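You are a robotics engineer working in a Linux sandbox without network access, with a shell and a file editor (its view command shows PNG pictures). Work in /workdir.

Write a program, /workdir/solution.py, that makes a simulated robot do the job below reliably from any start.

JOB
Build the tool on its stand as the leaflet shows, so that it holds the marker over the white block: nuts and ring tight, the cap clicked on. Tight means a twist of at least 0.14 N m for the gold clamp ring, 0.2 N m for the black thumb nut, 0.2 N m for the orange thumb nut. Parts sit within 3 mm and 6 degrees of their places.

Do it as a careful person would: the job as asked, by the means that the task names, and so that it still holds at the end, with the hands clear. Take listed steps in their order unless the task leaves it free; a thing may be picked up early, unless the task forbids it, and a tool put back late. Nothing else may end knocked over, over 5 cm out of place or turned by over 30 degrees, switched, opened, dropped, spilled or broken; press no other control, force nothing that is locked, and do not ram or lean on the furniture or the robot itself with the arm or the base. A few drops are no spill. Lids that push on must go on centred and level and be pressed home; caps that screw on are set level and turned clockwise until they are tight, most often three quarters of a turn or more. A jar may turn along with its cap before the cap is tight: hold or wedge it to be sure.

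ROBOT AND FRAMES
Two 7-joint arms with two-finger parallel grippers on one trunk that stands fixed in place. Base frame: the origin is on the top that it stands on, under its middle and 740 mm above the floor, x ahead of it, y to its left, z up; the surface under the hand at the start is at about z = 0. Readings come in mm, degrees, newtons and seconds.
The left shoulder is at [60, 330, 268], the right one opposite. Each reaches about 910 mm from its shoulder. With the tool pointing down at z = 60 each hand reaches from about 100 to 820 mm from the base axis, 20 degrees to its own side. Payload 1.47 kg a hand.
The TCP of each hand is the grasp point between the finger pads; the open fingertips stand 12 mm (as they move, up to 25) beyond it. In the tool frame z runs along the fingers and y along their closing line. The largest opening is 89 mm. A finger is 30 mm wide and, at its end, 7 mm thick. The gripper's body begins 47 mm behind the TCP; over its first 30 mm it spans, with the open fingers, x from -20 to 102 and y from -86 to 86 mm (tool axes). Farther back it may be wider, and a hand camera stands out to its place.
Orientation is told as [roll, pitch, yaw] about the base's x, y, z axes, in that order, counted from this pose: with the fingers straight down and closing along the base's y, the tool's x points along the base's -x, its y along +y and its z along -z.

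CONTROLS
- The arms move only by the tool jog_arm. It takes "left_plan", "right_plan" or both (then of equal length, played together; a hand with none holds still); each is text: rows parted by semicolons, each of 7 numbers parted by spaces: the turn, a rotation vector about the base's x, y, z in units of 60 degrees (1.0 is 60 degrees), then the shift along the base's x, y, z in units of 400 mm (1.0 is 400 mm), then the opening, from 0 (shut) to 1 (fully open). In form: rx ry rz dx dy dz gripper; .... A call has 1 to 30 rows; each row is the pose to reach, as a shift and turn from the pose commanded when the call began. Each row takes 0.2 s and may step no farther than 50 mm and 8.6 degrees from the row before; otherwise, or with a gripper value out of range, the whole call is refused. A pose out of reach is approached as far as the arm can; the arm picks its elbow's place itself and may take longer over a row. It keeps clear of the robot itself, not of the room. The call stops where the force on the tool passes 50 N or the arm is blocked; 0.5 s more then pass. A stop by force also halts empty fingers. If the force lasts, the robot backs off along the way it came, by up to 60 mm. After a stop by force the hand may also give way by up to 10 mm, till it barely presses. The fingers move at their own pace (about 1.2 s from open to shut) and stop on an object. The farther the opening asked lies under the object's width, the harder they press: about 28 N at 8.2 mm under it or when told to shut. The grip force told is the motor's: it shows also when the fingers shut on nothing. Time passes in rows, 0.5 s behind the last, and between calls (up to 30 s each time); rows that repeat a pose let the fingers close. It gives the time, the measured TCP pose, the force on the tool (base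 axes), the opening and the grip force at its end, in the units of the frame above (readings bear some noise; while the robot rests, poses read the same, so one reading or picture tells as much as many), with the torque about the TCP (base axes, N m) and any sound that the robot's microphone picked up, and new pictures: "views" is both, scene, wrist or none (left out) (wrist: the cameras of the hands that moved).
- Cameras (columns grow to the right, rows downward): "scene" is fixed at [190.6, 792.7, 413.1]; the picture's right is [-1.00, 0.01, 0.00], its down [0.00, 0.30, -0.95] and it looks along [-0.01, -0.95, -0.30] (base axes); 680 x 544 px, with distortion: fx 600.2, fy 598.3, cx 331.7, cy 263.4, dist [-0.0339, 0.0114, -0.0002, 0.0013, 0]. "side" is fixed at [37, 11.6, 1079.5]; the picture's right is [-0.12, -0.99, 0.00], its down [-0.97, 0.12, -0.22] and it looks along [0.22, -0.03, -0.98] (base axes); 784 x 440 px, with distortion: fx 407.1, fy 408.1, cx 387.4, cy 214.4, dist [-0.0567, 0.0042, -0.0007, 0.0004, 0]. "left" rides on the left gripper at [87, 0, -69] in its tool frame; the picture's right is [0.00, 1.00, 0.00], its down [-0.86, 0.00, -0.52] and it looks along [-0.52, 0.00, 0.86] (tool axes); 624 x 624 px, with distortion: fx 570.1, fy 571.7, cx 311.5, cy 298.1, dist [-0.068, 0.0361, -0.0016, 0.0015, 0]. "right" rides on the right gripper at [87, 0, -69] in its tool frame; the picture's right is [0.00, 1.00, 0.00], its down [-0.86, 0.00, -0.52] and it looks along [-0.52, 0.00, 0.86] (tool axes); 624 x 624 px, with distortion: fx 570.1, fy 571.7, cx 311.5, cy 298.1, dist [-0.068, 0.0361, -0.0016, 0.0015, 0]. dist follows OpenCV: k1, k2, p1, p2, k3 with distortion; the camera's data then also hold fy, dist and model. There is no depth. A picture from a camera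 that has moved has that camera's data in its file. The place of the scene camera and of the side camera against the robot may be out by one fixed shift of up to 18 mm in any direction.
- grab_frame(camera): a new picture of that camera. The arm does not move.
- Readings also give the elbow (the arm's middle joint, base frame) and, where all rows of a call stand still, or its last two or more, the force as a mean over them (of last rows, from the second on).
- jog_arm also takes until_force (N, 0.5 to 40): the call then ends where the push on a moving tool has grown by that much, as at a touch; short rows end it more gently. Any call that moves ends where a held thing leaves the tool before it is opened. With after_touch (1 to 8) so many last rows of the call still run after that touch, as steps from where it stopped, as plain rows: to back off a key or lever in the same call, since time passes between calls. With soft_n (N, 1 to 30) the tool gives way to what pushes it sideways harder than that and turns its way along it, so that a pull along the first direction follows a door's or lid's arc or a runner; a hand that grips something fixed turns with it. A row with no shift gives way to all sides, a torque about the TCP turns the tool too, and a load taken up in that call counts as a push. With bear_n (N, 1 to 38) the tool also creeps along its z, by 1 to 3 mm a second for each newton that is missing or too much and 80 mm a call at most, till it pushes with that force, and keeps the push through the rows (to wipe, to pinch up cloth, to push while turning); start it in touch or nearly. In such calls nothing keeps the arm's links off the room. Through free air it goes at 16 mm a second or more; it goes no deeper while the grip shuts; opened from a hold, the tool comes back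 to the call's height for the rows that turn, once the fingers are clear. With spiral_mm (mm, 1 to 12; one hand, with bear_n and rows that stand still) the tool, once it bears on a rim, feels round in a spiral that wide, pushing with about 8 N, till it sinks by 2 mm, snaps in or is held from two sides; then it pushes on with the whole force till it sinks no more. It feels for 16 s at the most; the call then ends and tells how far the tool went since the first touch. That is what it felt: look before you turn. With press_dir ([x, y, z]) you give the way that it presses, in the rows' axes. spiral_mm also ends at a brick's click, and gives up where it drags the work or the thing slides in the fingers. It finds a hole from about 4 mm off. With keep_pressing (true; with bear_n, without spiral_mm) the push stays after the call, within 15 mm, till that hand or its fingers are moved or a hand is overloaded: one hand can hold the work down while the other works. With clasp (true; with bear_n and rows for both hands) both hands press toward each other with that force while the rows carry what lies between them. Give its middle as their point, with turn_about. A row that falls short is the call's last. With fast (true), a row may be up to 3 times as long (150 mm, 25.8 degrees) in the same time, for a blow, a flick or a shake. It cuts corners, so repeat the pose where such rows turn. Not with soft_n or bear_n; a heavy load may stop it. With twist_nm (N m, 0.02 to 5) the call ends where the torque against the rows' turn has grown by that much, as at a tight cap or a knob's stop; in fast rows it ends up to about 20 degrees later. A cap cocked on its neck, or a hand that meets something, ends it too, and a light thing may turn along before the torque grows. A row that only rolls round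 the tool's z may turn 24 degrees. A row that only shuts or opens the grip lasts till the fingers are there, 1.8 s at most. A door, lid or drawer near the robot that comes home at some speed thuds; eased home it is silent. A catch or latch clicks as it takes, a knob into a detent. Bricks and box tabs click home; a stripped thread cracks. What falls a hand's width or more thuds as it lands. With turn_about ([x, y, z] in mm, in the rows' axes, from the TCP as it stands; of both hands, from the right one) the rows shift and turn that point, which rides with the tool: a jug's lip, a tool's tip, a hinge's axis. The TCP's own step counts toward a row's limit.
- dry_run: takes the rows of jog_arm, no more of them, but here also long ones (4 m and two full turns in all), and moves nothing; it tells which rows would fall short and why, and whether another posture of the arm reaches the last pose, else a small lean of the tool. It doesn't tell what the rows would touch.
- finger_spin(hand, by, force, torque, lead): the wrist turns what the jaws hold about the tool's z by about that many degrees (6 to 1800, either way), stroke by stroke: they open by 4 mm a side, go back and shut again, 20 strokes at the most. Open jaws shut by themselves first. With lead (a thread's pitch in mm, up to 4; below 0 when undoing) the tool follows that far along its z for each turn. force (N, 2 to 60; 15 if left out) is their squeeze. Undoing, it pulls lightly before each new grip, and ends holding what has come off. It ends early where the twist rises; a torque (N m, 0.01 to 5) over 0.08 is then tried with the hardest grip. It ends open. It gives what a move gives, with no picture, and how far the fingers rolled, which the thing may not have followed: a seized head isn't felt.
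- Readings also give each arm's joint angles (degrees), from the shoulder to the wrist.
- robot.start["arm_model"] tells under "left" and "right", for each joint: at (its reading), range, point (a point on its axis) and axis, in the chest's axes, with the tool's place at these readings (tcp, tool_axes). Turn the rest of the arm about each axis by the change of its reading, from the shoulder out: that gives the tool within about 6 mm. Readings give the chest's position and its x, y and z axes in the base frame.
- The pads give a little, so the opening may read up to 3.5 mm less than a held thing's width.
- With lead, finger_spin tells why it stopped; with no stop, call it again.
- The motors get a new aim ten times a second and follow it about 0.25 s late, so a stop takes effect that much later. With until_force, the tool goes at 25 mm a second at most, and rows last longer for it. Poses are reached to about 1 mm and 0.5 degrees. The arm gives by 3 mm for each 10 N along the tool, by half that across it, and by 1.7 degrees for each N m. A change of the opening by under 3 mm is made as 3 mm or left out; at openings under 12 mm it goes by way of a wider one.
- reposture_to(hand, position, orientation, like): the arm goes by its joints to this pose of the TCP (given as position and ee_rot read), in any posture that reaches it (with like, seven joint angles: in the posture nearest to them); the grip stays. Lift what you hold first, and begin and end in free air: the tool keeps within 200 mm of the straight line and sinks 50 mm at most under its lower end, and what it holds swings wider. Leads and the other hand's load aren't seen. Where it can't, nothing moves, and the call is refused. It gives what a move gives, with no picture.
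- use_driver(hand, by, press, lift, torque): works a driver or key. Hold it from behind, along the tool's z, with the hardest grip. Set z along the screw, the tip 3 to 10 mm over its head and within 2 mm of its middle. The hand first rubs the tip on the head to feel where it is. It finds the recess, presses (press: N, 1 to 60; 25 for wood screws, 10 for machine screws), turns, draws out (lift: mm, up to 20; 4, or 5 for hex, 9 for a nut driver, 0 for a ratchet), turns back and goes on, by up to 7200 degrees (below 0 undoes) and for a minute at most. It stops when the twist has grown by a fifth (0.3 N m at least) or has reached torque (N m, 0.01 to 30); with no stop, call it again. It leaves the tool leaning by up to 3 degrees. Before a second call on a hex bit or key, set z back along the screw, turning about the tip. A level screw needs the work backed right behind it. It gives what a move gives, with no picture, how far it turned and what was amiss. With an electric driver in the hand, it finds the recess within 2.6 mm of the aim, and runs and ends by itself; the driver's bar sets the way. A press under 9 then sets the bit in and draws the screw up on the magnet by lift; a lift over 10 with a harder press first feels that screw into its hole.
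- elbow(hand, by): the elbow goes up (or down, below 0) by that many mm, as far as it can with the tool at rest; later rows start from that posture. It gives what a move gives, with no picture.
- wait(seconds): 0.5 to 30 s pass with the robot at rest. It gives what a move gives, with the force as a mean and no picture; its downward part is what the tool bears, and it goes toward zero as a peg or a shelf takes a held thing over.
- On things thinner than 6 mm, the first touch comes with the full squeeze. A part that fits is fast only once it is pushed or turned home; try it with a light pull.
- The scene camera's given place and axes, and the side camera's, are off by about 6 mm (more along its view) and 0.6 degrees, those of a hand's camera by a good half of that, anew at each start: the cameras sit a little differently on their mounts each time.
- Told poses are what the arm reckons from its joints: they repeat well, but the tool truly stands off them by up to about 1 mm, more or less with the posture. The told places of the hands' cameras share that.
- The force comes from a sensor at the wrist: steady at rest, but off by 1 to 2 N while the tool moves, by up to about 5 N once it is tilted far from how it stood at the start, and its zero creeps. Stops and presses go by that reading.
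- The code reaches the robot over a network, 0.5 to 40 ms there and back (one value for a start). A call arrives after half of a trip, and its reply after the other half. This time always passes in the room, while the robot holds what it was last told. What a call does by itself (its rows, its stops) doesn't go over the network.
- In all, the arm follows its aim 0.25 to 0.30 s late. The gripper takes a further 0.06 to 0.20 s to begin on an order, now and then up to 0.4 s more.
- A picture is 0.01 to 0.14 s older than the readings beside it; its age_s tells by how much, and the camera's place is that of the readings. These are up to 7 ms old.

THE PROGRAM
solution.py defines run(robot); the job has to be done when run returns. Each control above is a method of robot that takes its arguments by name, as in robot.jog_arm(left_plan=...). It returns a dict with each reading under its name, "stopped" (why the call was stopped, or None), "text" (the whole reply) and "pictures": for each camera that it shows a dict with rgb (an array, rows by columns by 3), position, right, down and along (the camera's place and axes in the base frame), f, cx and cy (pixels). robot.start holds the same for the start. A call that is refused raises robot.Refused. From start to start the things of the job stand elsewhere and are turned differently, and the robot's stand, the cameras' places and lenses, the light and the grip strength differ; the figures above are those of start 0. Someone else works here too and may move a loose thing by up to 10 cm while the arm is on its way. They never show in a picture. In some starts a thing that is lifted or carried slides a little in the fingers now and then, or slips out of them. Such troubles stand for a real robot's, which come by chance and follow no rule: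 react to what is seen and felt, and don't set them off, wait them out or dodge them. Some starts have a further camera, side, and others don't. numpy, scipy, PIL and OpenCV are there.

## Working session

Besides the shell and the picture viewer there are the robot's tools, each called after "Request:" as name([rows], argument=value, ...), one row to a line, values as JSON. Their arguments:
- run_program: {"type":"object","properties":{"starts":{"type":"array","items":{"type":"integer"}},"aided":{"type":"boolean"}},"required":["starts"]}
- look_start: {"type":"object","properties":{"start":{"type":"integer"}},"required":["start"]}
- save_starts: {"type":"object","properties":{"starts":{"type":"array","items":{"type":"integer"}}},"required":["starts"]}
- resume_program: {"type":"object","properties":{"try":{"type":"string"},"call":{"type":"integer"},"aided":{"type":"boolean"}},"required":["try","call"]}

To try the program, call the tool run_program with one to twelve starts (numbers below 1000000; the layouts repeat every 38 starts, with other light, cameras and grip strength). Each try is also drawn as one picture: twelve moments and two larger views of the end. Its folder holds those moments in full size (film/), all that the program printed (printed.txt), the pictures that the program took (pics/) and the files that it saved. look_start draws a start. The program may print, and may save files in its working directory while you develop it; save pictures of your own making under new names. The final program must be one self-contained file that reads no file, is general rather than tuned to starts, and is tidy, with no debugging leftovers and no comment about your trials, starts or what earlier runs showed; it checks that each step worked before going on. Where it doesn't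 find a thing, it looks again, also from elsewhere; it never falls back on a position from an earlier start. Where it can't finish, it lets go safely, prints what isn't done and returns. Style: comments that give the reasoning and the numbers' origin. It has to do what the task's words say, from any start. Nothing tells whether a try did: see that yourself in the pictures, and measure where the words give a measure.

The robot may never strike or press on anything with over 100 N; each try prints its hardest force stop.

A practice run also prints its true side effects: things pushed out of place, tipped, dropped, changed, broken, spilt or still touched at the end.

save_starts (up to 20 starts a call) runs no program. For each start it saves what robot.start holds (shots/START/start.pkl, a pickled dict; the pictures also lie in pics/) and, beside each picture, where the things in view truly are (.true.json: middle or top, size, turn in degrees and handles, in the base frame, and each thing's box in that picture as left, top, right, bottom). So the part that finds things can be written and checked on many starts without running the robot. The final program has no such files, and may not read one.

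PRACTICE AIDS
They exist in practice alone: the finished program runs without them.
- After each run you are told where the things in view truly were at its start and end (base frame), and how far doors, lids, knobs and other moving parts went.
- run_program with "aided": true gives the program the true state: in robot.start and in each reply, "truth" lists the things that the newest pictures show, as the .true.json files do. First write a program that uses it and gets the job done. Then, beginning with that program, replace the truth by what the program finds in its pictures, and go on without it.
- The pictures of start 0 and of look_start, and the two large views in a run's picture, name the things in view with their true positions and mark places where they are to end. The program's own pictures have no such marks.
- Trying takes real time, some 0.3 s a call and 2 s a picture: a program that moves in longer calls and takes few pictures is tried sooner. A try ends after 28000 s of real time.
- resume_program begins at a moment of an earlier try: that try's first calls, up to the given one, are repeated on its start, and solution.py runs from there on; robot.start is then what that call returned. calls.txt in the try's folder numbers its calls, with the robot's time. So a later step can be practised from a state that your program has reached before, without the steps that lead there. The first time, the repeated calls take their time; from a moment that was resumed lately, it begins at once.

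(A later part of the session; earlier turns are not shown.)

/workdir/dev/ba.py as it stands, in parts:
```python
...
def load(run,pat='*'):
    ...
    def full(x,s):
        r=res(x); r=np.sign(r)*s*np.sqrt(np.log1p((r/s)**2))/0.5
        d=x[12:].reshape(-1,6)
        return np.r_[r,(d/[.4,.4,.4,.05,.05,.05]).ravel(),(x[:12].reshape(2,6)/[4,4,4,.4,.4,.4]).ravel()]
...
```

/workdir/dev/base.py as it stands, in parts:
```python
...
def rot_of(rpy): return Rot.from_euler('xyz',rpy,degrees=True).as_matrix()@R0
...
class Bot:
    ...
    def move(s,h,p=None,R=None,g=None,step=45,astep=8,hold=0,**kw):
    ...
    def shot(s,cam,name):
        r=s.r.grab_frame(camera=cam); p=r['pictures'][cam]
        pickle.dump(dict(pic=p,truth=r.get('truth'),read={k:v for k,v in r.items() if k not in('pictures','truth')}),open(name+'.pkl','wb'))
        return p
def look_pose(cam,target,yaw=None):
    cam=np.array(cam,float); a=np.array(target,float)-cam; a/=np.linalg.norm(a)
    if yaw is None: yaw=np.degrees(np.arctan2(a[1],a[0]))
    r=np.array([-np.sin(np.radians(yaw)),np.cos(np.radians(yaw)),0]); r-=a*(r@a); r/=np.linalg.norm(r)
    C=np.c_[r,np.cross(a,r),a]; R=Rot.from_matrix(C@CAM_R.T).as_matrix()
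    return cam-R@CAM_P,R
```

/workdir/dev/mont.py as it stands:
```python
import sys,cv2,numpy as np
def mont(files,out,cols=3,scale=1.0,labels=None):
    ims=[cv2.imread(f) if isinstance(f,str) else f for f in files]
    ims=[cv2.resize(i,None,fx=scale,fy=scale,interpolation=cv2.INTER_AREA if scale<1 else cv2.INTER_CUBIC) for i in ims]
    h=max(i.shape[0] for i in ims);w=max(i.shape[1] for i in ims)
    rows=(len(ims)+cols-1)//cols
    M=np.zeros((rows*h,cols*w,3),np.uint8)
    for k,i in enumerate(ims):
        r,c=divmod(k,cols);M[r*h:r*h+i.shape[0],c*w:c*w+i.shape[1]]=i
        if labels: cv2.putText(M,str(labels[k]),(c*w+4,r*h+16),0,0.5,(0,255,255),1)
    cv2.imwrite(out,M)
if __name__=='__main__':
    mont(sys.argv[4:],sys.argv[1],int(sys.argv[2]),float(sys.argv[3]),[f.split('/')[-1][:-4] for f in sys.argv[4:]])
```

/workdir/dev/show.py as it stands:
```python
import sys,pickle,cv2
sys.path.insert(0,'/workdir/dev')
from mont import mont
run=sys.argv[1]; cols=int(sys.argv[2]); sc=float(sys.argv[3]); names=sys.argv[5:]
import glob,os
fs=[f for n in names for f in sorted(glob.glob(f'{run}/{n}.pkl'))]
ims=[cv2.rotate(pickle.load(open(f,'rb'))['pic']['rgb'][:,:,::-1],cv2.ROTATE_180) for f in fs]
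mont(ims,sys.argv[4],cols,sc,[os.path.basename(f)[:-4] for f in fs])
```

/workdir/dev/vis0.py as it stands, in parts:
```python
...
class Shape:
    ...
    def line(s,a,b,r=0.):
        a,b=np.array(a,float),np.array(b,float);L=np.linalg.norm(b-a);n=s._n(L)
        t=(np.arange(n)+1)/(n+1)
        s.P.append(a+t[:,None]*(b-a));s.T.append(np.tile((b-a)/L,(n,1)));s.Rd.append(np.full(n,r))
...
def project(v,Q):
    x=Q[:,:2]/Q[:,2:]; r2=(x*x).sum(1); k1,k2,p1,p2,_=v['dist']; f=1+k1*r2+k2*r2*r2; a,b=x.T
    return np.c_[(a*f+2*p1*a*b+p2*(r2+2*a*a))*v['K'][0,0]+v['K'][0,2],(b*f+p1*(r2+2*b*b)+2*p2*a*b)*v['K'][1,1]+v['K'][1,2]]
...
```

View /workdir/view/a.png

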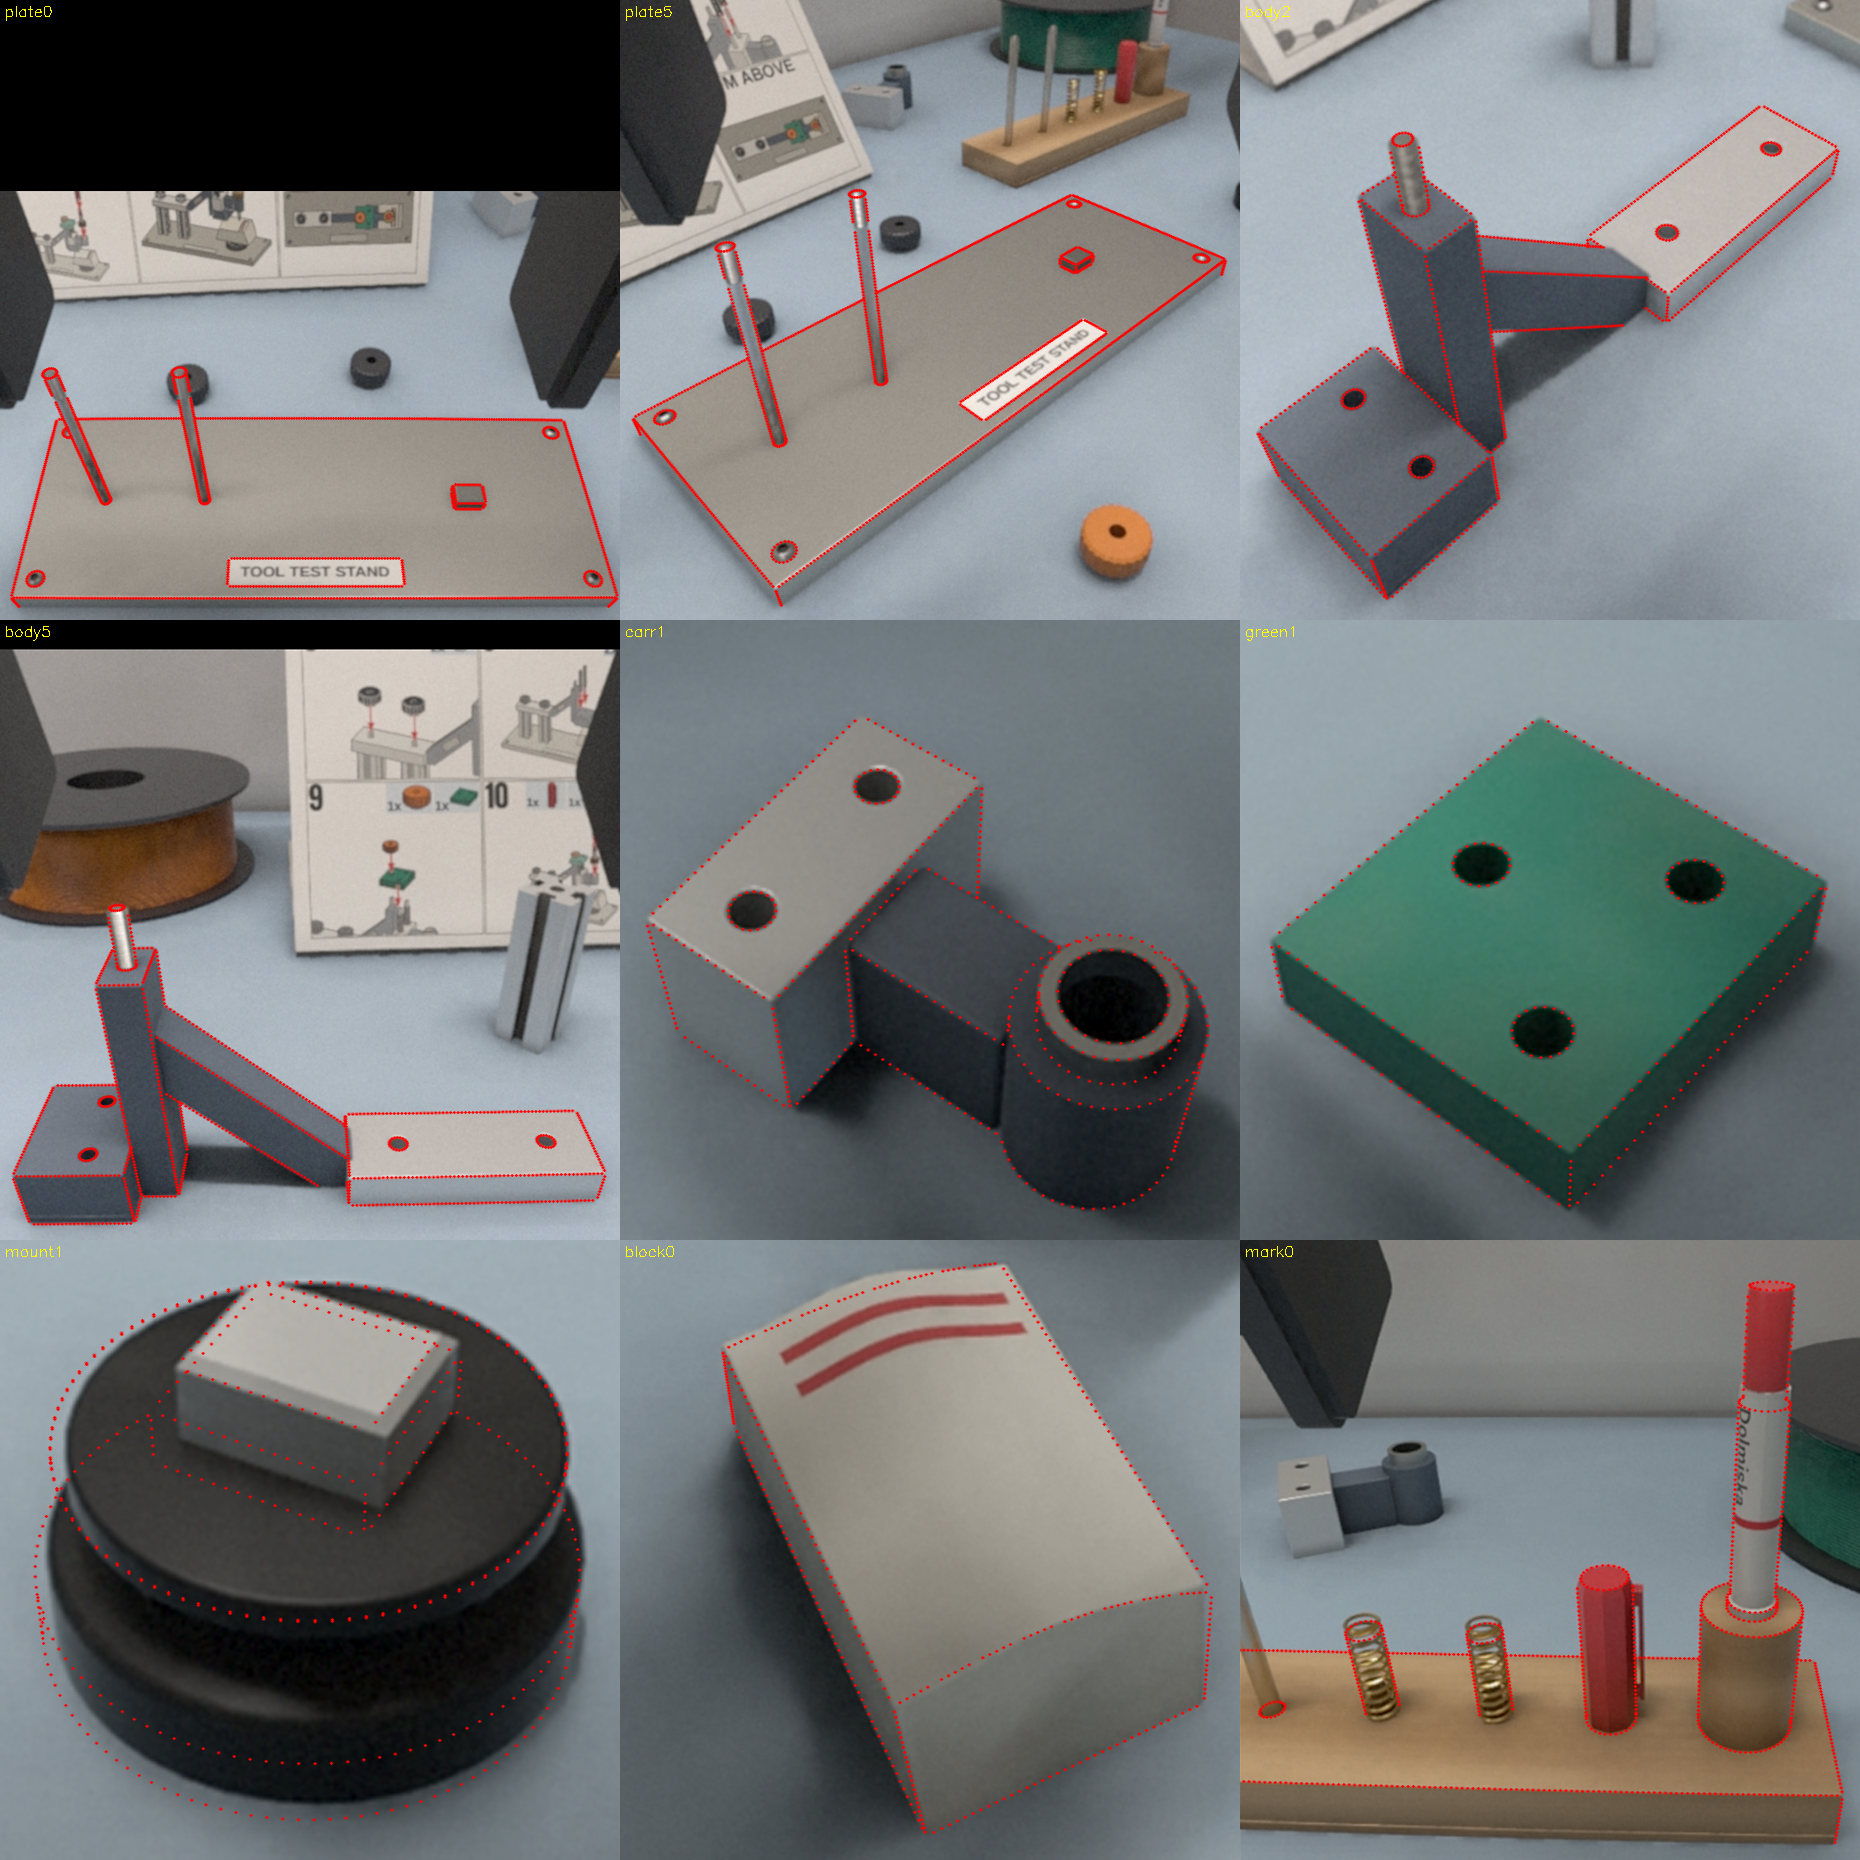

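```bash
cd /workdir; sed -i "s/pickle.dump(dict(pic=p,/pickle.dump(dict(hand=cam,pic=p,/" dev/base.py; cat > dev/e3.py <<'E'
import time
def yawR(y): return rot_of([0,0,y])
def run(robot):
    b=Bot(robot)
    T=np.array([350,-130,290.])
    b.move('left',[420,300,380])
    b.move('right',T,yawR(90))
    p,R=look_pose(T+[0,330,60],T+[0,0,40],-90); print(p)
    t=time.time(); r=b.move('left',p,R); print(time.time()-t,r['text'])
    for yaw in (90,180,135):
        b.move('right',T,yawR(yaw))
        for g in (1,0.62,0.3,0.07):
            b.move('right',g=g); b.shot('left','g%d_%d'%(yaw,g*100)); print(yaw,g,b.last['right_grip_width'],b.last['right_position'],b.last['right_ee_rot'])
            if yaw==90: b.shot('right','own%d'%(g*100))
    b.move('right',T,yawR(90),g=1)
    print(robot.dry_run(right_plan='0 0 0 0 0 -0.5 1; 0 0 0 -0.7 -0.3 -0.5 1; 0 0 -2 0 0 0 1'))
    t=time.time(); r=robot.reposture_to(hand='left',position=[400,350,350],orientation=[0,0,90],like=[0,0,0,90,0,90,-90]); print(time.time()-t,r['text'])
    t=time.time(); r=robot.reposture_to(hand='left',position=[400,350,350],orientation=[0,0,-90],like=[0,0,0,90,0,90,90]); print(time.time()-t,r['text'])
    t=time.time(); r=robot.elbow(hand='right',by=200); print(time.time()-t,r['text'])
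    t=time.time(); r=robot.grab_frame(camera='scene'); print(time.time()-t,r.keys(),r['text'])
    t=time.time(); r=robot.finger_spin(hand='left',by=360); print(time.time()-t,r['text'])
    print([a for a in dir(robot) if not a.startswith('_')])
E
cat dev/base.py dev/e3.py > solution.py
```

```text
(no output)
```

Request:
run_program(starts=[0])

```text
start 0: the program ran to its end; ended at 44 s after 41 calls; force stops 0; side effects: none; picture: runs/005_start0/film.png
truly, at the start (base frame, mm): block mount middle [251.0, -329.0, 17.0], turned -27.0 degrees; white sample block middle [76.0, -109.0, 21.0], turned 161.0 degrees; profile post middle [388.0, 150.0, 38.0], turned -132.0 degrees; profile post middle [155.0, 217.0, 38.0], turned 3.0 degrees; tool body middle [297.0, 252.0, 54.0], turned 91.0 degrees; guide rod middle [426.0, -237.0, 52.0], turned -91.0 degrees; coil spring middle [426.0, -311.0, 37.0], turned -91.0 degrees; guide rod middle [425.0, -277.0, 52.0], turned -91.0 degrees; coil spring middle [425.0, -346.0, 37.0], turned -91.0 degrees; marker carriage middle [590.0, -248.0, 18.0], turned -66.0 degrees; green spring plate middle [242.0, -509.0, 6.0], turned -84.0 degrees; tracing marker middle [424.0, -421.0, 84.0], turned -91.0 degrees; black thumb nut middle [381.0, 13.0, 8.0], turned 177.0 degrees; black thumb nut middle [397.0, -104.0, 8.0], turned -133.0 degrees; orange thumb nut middle [159.0, -12.0, 8.0], turned 122.0 degrees; gold clamp ring middle [151.0, -204.0, 8.0], turned 133.0 degrees
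truly, at the end (base frame, mm): block mount middle [251.0, -329.0, 17.0], turned -27.0 degrees; white sample block middle [76.0, -109.0, 21.0], turned 161.0 degrees; profile post middle [388.0, 150.0, 38.0], turned -132.0 degrees; profile post middle [155.0, 217.0, 38.0], turned 3.0 degrees; tool body middle [297.0, 252.0, 54.0], turned 91.0 degrees; guide rod middle [426.0, -237.0, 52.0], turned -91.0 degrees; coil spring middle [426.0, -311.0, 37.0], turned -91.0 degrees; guide rod middle [425.0, -277.0, 52.0], turned -91.0 degrees; coil spring middle [425.0, -346.0, 37.0], turned -91.0 degrees; marker carriage middle [590.0, -248.0, 18.0], turned -66.0 degrees; green spring plate middle [242.0, -509.0, 6.0], turned -84.0 degrees; tracing marker middle [424.0, -421.0, 84.0], turned -91.0 degrees; black thumb nut middle [381.0, 13.0, 8.0], turned 177.0 degrees; black thumb nut middle [397.0, -104.0, 8.0], turned -133.0 degrees; orange thumb nut middle [159.0, -12.0, 8.0], turned 122.0 degrees; gold clamp ring middle [151.0, -204.0, 8.0], turned 133.0 degrees
63.0, -237.9, 522.9]
chest position: [-0.1, -0.2, 268.0]
chest axes: [[1.0, -0.0001, 0.0], [0.0001, 1.0, 0.0], [0.0, 0.0, 1.0]]
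2.2150843143463135 time_s: 39.4
left_position: [399.7, 350.5, 349.7]
left_ee_rot: [0.2, 0.1, -90.0]
left_force: [0.0, 0.1, 0.0]
left_torque: [-0.01, 0.0, 0.0]
left_grip_width: 88.8
left_gripper_force: 0.0
left_joint angles: [-29.6, -28.8, 19.6, 122.2, 9.3, 85.0, 76.9]
left_elbow: [-16.0, 266.0, 549.0]
right_position: [350.0, -130.1, 290.0]
right_ee_rot: [0.0, 0.0, 90.1]
right_force: [0.1, 0.3, 0.1]
right_torque: [-0.03, 0.02, -0.01]
right_grip_width: 88.8
right_gripper_force: 0.0
right_joint angles: [-23.1, -37.6, 44.2, 129.2, 25.5, 80.7, 100.0]
right_elbow: [-63.0, -237.9, 522.9]
chest position: [-0.1, -0.2, 268.0]
chest axes: [[1.0, 0.0, 0.0], [0.0, 1.0, 0.0], [0.0, 0.0, 1.0]]
0.7046420574188232 time_s: 40.6
left_position: [399.7, 350.4, 349.8]
left_ee_rot: [0.2, 0.1, -90.1]
left_force: [0.0, 0.2, 0.1]
left_torque: [-0.03, -0.01, 0.0]
left_grip_width: 88.8
left_gripper_force: 0.0
left_joint angles: [-29.6, -28.8, 19.5, 122.2, 9.3, 85.0, 76.9]
left_elbow: [-16.0, 266.0, 549.0]
right_position: [350.2, -130.2, 290.2]
right_ee_rot: [-0.1, 0.0, 90.1]
right_force: [-0.1, 0.1, 0.3]
right_torque: [-0.01, -0.01, 0.0]
right_grip_width: 88.8
right_gripper_force: 0.1
right_joint angles: [0.9, -28.3, 27.4, 130.2, 13.0, 75.7, 112.1]
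right_elbow: [-38.2, -307.1, 547.9]
right hand out of reach, approached as far as the arm can: row 1
chest position: [-0.1, -0.2, 268.0]
chest axes: [[1.0, 0.0, 0.0], [0.0, 1.0, 0.0], [0.0, 0.0, 1.0]]
0.8372616767883301 dict_keys(['stopped', 'text', 'taken', 'pictures']) taken
1.724349021911621 time_s: 43.8
left_position: [399.7, 350.4, 349.7]
left_ee_rot: [0.2, 0.1, -90.1]
left_force: [0.1, 0.1, 0.1]
left_mean force: [0.04, 0.19, 0.05]
left_torque: [-0.02, 0.0, 0.0]
left_grip_width: 0.0
left_gripper_force: 20.8
left_joint angles: [-29.6, -28.8, 19.6, 122.2, 9.3, 85.0, 76.9]
left_elbow: [-16.0, 266.0, 549.0]
right_position: [350.0, -129.9, 290.2]
right_ee_rot: [0.0, 0.0, 90.1]
right_force: [0.0, 0.0, 0.3]
right_mean force: [0.03, -0.03, 0.1]
right_torque: [0.01, -0.01, 0.0]
right_grip_width: 88.8
right_gripper_force: 0.1
right_joint angles: [0.8, -28.4, 27.5, 130.2, 13.1, 75.8, 112.0]
right_elbow: [-38.2, -307.1, 547.9]
chest position: [-0.1, -0.2, 268.0]
chest axes: [[1.0, 0.0, 0.0], [0.0, 1.0, 0.0], [0.0, 0.0, 1.0]]
fingers rolled: 0.0
strokes: 0
stopped: the jaws are shut, and hold nothing
['Refused', 'start']
```

```bash
cd /workdir; grep -v -E '^(right_|chest|left_(force|torq|grip))' runs/005_start0/printed.txt | cut -c1-900; python3 dev/show.py runs/005_start0 4 0.75 view/a.png 'g90*' 'g180*' 'own*'
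```

```text
[350.          93.74792109 382.256716  ]
3.3480823040008545 time_s: 9.6
left_position: [353.4, 106.3, 382.6]
left_ee_rot: [-4.4, -52.1, -81.0]
left_joint angles: [130.6, -115.6, -36.8, 138.5, -66.6, 91.2, -175.2]
left_elbow: [268.0, 524.1, 179.0]
left hand out of reach, approached as far as the arm can: row 13 (row 13: joint 2, 7 at its end (1 is at the shoulder); short by 13.0 mm and 7.0 degrees)
left joints allow a turn about the tool's z of: [0.0, -360.0]
90 1 88.8 [350.0, -129.8, 290.0] [0.1, -0.1, 90.0]
90 0.62 54.9 [350.0, -129.8, 290.0] [0.1, -0.1, 90.0]
90 0.3 26.9 [350.0, -129.8, 289.9] [0.1, -0.1, 90.0]
90 0.07 5.9 [350.0, -129.8, 289.9] [0.1, -0.1, 90.0]
180 1 88.8 [350.0, -130.2, 290.0] [0.1, 0.0, -179.9]
180 0.62 54.9 [350.0, -130.2, 289.9] [0.1, 0.0, -179.9]
180 0.3 26.9 [350.0, -130.2, 289.9] [0.1, 0.0, -179.9]
180 0.07 5.9 [350.0, -130.2, 289.9] [0.1, 0.0, -179.9]
135 1 88.8 [350.2, -129.7, 290.1] [0.1, 0.0, 135.0]
135 0.62 54.9 [350.2, -129.7, 290.1] [0.1, 0.0, 135.0]
135 0.3 26.9 [350.2, -129.7, 290.0] [0.1, 0.0, 135.0]
135 0.07 5.9 [350.2, -129.7, 290.0] [0.1, 0.0, 135.0]
{'stopped': None, 'text': 'right hand would fall short: row 2, 3 (row 2: joint 4, 7 at its end (1 is at the shoulder); short by 108.0 mm and 0.0 degrees; another posture of the arm reaches the last pose)', 'right hand would fall short': 'row 2, 3 (row 2: joint 4, 7 at its end (1 is at the shoulder); short by 108.0 mm and 0.0 degrees; another posture of the arm reaches the last pose)', 'pictures': {}}
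1.7101860046386719 time_s: 35.6
left_position: [400.0, 350.9, 350.0]
left_ee_rot: [0.0, 0.0, 90.1]
left_joint angles: [31.8, -30.4, -26.0, 121.8, -12.8, 86.2, -80.0]
left_elbow: [-19.0, 406.1, 544.9]
2.2150843143463135 time_s: 39.4
left_position: [399.7, 350.5, 349.7]
left_ee_rot: [0.2, 0.1, -90.0]
left_joint angles: [-29.6, -28.8, 19.6, 122.2, 9.3, 85.0, 76.9]
left_elbow: [-16.0, 266.0, 549.0]
0.7046420574188232 time_s: 40.6
left_position: [399.7, 350.4, 349.8]
left_ee_rot: [0.2, 0.1, -90.1]
left_joint angles: [-29.6, -28.8, 19.5, 122.2, 9.3, 85.0, 76.9]
left_elbow: [-16.0, 266.0, 549.0]
right hand out of reach, approached as far as the arm can: row 1
0.8372616767883301 dict_keys(['stopped', 'text', 'taken', 'pictures']) taken
1.724349021911621 time_s: 43.8
left_position: [399.7, 350.4, 349.7]
left_ee_rot: [0.2, 0.1, -90.1]
left_mean force: [0.04, 0.19, 0.05]
left_joint angles: [-29.6, -28.8, 19.6, 122.2, 9.3, 85.0, 76.9]
left_elbow: [-16.0, 266.0, 549.0]
fingers rolled: 0.0
strokes: 0
stopped: the jaws are shut, and hold nothing
['Refused', 'start']
```

View /workdir/view/a.png

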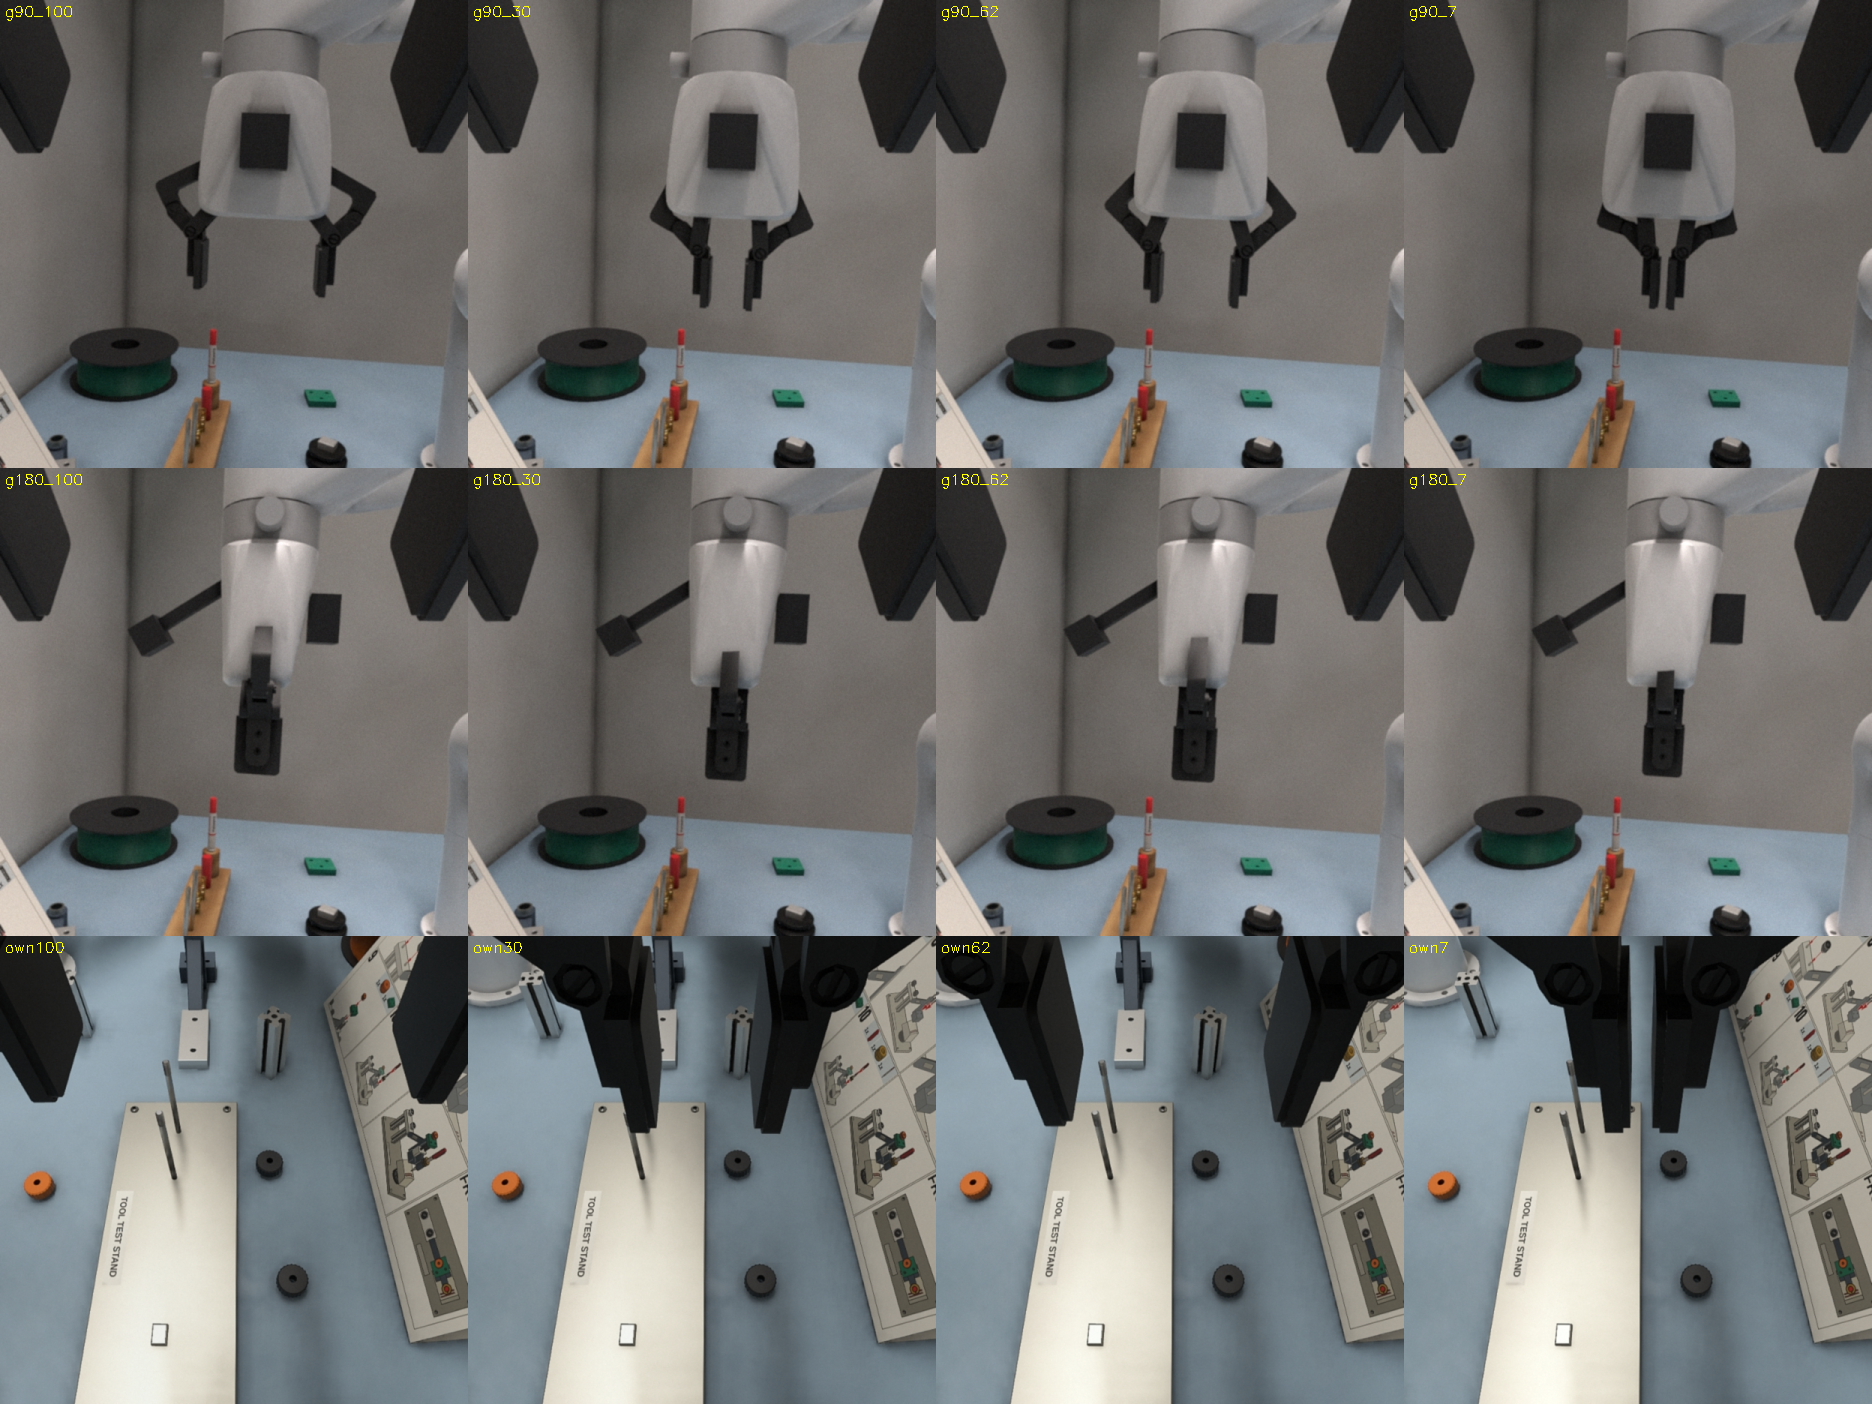

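```bash
cd /workdir; cat > dev/grip.py <<'E'
import sys; sys.path.insert(0,'/workdir/dev')
from ba import load
from vis0 import *
from mont import mont
from base import rot_of
V=load('runs/005_start0'); x=np.load('dev/dims.npy')
ims=[]
for n,ax in (('g90_100',1),('g90_62',1),('g90_30',1),('g90_7',1),('g180_30',0),('g180_100',0)):
    v=V[n]; e=x[:6]; p=v['p']+v['C']@e[:3]; C=v['C']@Rot.from_rotvec(e[3:],degrees=True).as_matrix()
    R=rot_of([0,0,90 if ax else 180]); t=np.array([350,-130,290.])
    u,w=np.meshgrid(np.arange(-110,110,1/3),np.arange(-170,40,1/3)); P=np.zeros((u.size,3)); P[:,ax]=u.ravel(); P[:,2]=w.ravel()
    uv=project(v,(P@R.T+t-p)@C).reshape(*u.shape,2).astype(np.float32)
    im=cv2.remap((255*(v['rgb'][:,:,::-1]/255.)**.5).astype(np.uint8),uv,None,cv2.INTER_CUBIC); g=im.copy()
    for a in range(-110,110,10): cv2.line(g,((a+110)*3,0),((a+110)*3,700),(0,255,255) if a%50 else (0,0,255),1)
    for a in range(-170,40,10): cv2.line(g,(0,(a+170)*3),(700,(a+170)*3),(0,255,255) if a%50 else (0,0,255),1)
    ims.append(cv2.addWeighted(im,.7,g,.3,0))
mont(ims,'view/a.png',3)
E
python3 dev/grip.py
```

```text
(no output)
```

View /workdir/view/a.png

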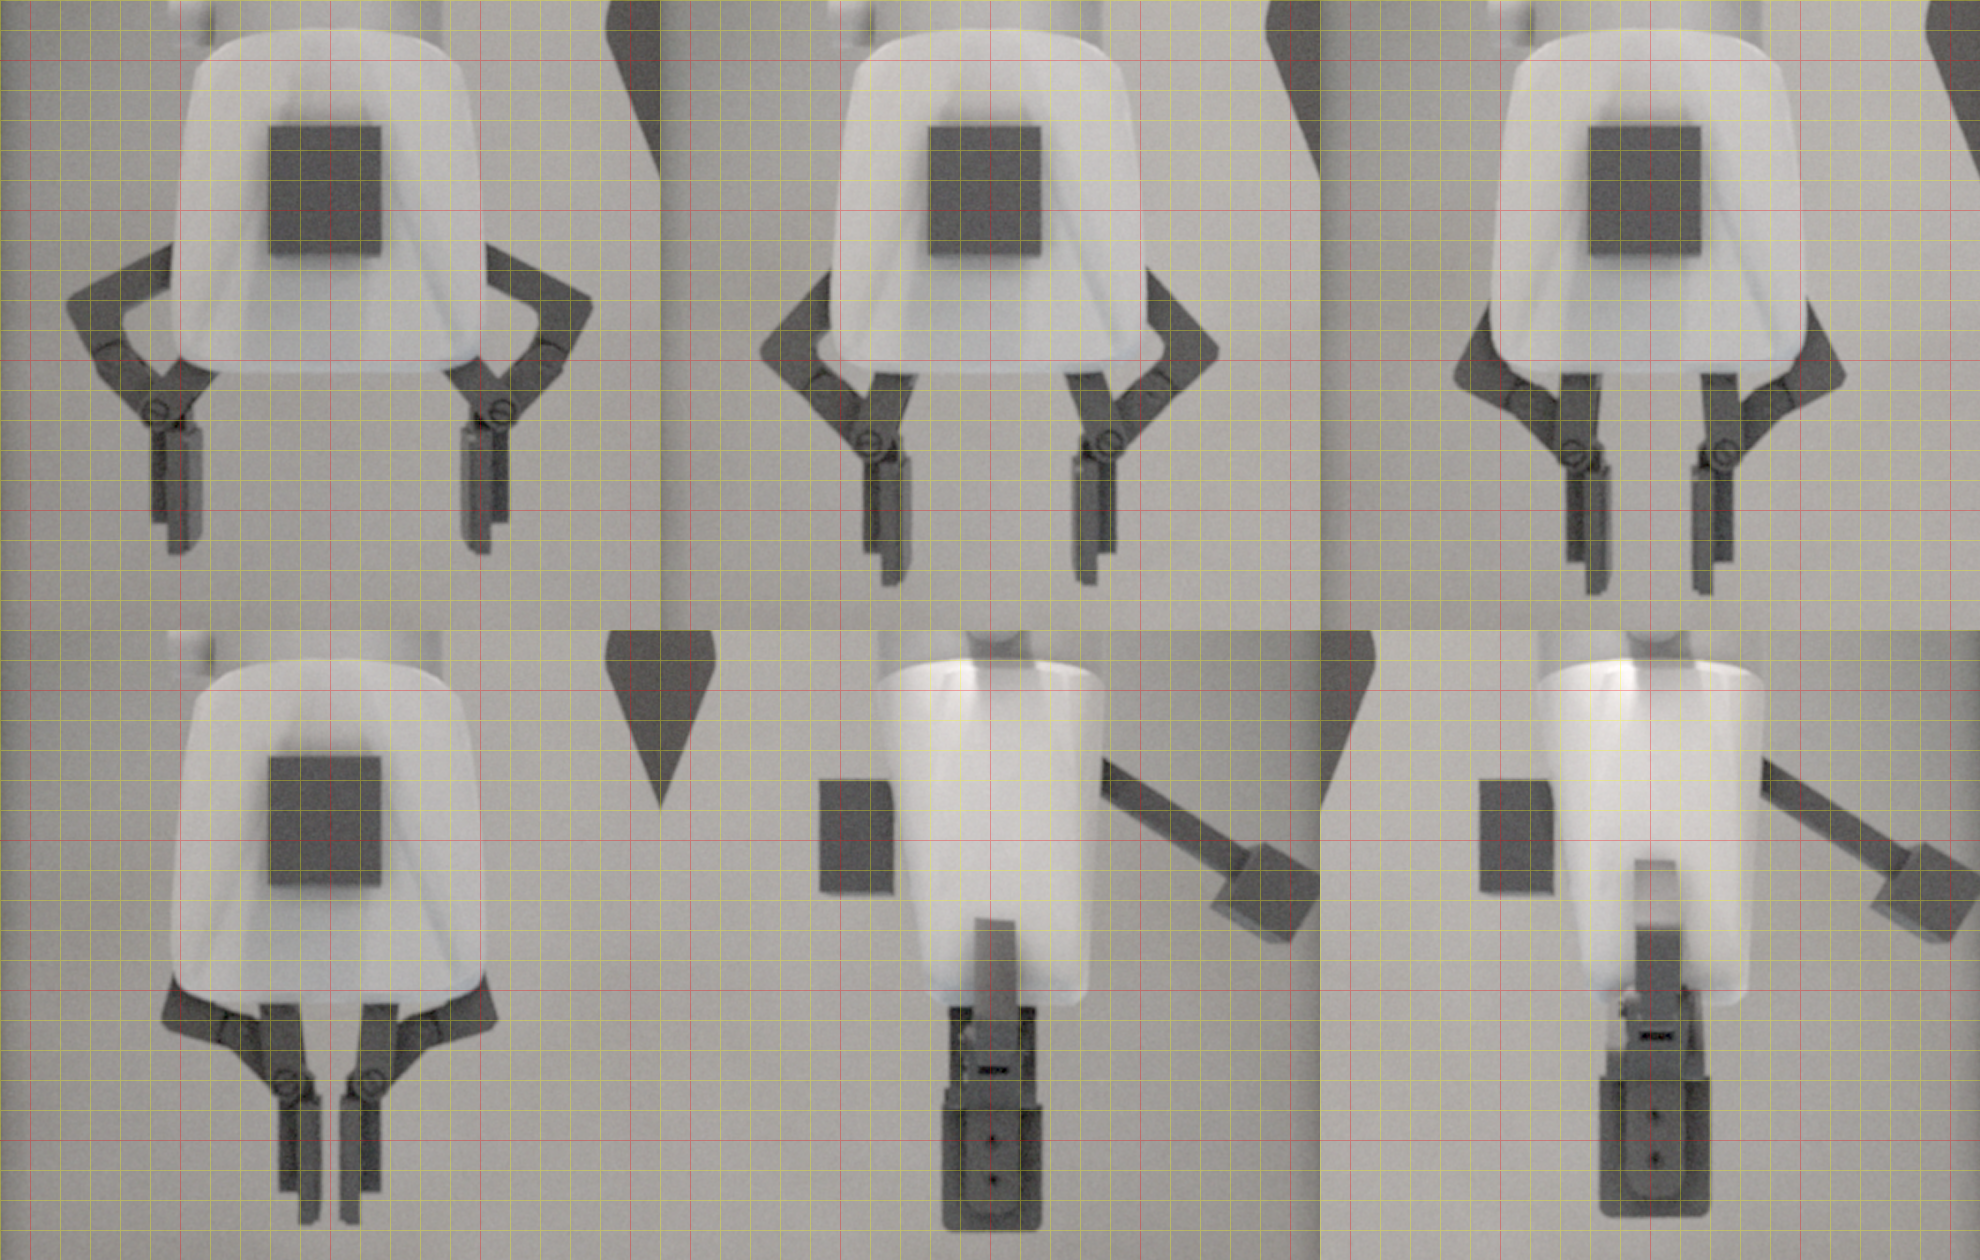

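```bash
cd /workdir; cat > dev/room.py <<'E'
import sys; sys.path.insert(0,'/workdir/dev')
from ba import load
from vis0 import *
from mont import mont
import pickle
def vw(p): return dict(rgb=p['rgb'],p=np.array(p['position']),C=np.c_[p['right'],p['down'],p['along']],K=np.array([[p['f'],0,p['cx']],[0,p['fy'],p['cy']],[0,0,1]]),dist=p['dist'])
def ortho(v,z=0,k=2.5):
    X,Y=np.meshgrid(np.arange(900,-200,-k),np.arange(1100,-1100,-k),indexing='ij'); P=np.c_[X.ravel(),Y.ravel(),np.full(X.size,z)]
    Q=(P-v['p'])@v['C']; uv=project(v,Q); uv[(Q[:,2]<10)|(np.abs(Q[:,:2]/Q[:,2:]).max(1)>1.3)]=-10
    im=cv2.remap(v['rgb'][:,:,::-1],uv.reshape(*X.shape,2).astype(np.float32),None,cv2.INTER_LINEAR); g=im.copy()
    for a in range(-1100,1100,100): cv2.line(g,(int((1100-a)/k),0),(int((1100-a)/k),999),(0,255,255) if a%500 else (0,0,255),1)
    for a in range(-200,900,100): cv2.line(g,(0,int((900-a)/k)),(999,int((900-a)/k)),(0,255,255) if a%500 else (0,0,255),1)
    return cv2.addWeighted(im,.7,g,.3,0)
if __name__=='__main__':
  ims=[ortho(vw(pickle.load(open(f'shots/{i}/start.pkl','rb'))['pictures']['side'])) for i in (0,2,10,13,30)]
  V=load('runs/005_start0'); ims.append(ortho(V['g90_7']))
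  mont(ims,'view/a.png',2)
  v=V['g90_7']
  def ray(u,w): return v['C']@np.r_[cv2.undistortPoints(np.array([[[623.-u,623.-w]]]),v['K'],v['dist'])[0,0],1]
  d=ray((1535-1404)/.75,250/.75); print('corner',v['p']+d*(750-v['p'][0])/d[0])
E
python3 dev/room.py
```

```text
corner [ 750.         -981.81276493  182.76105042]
```

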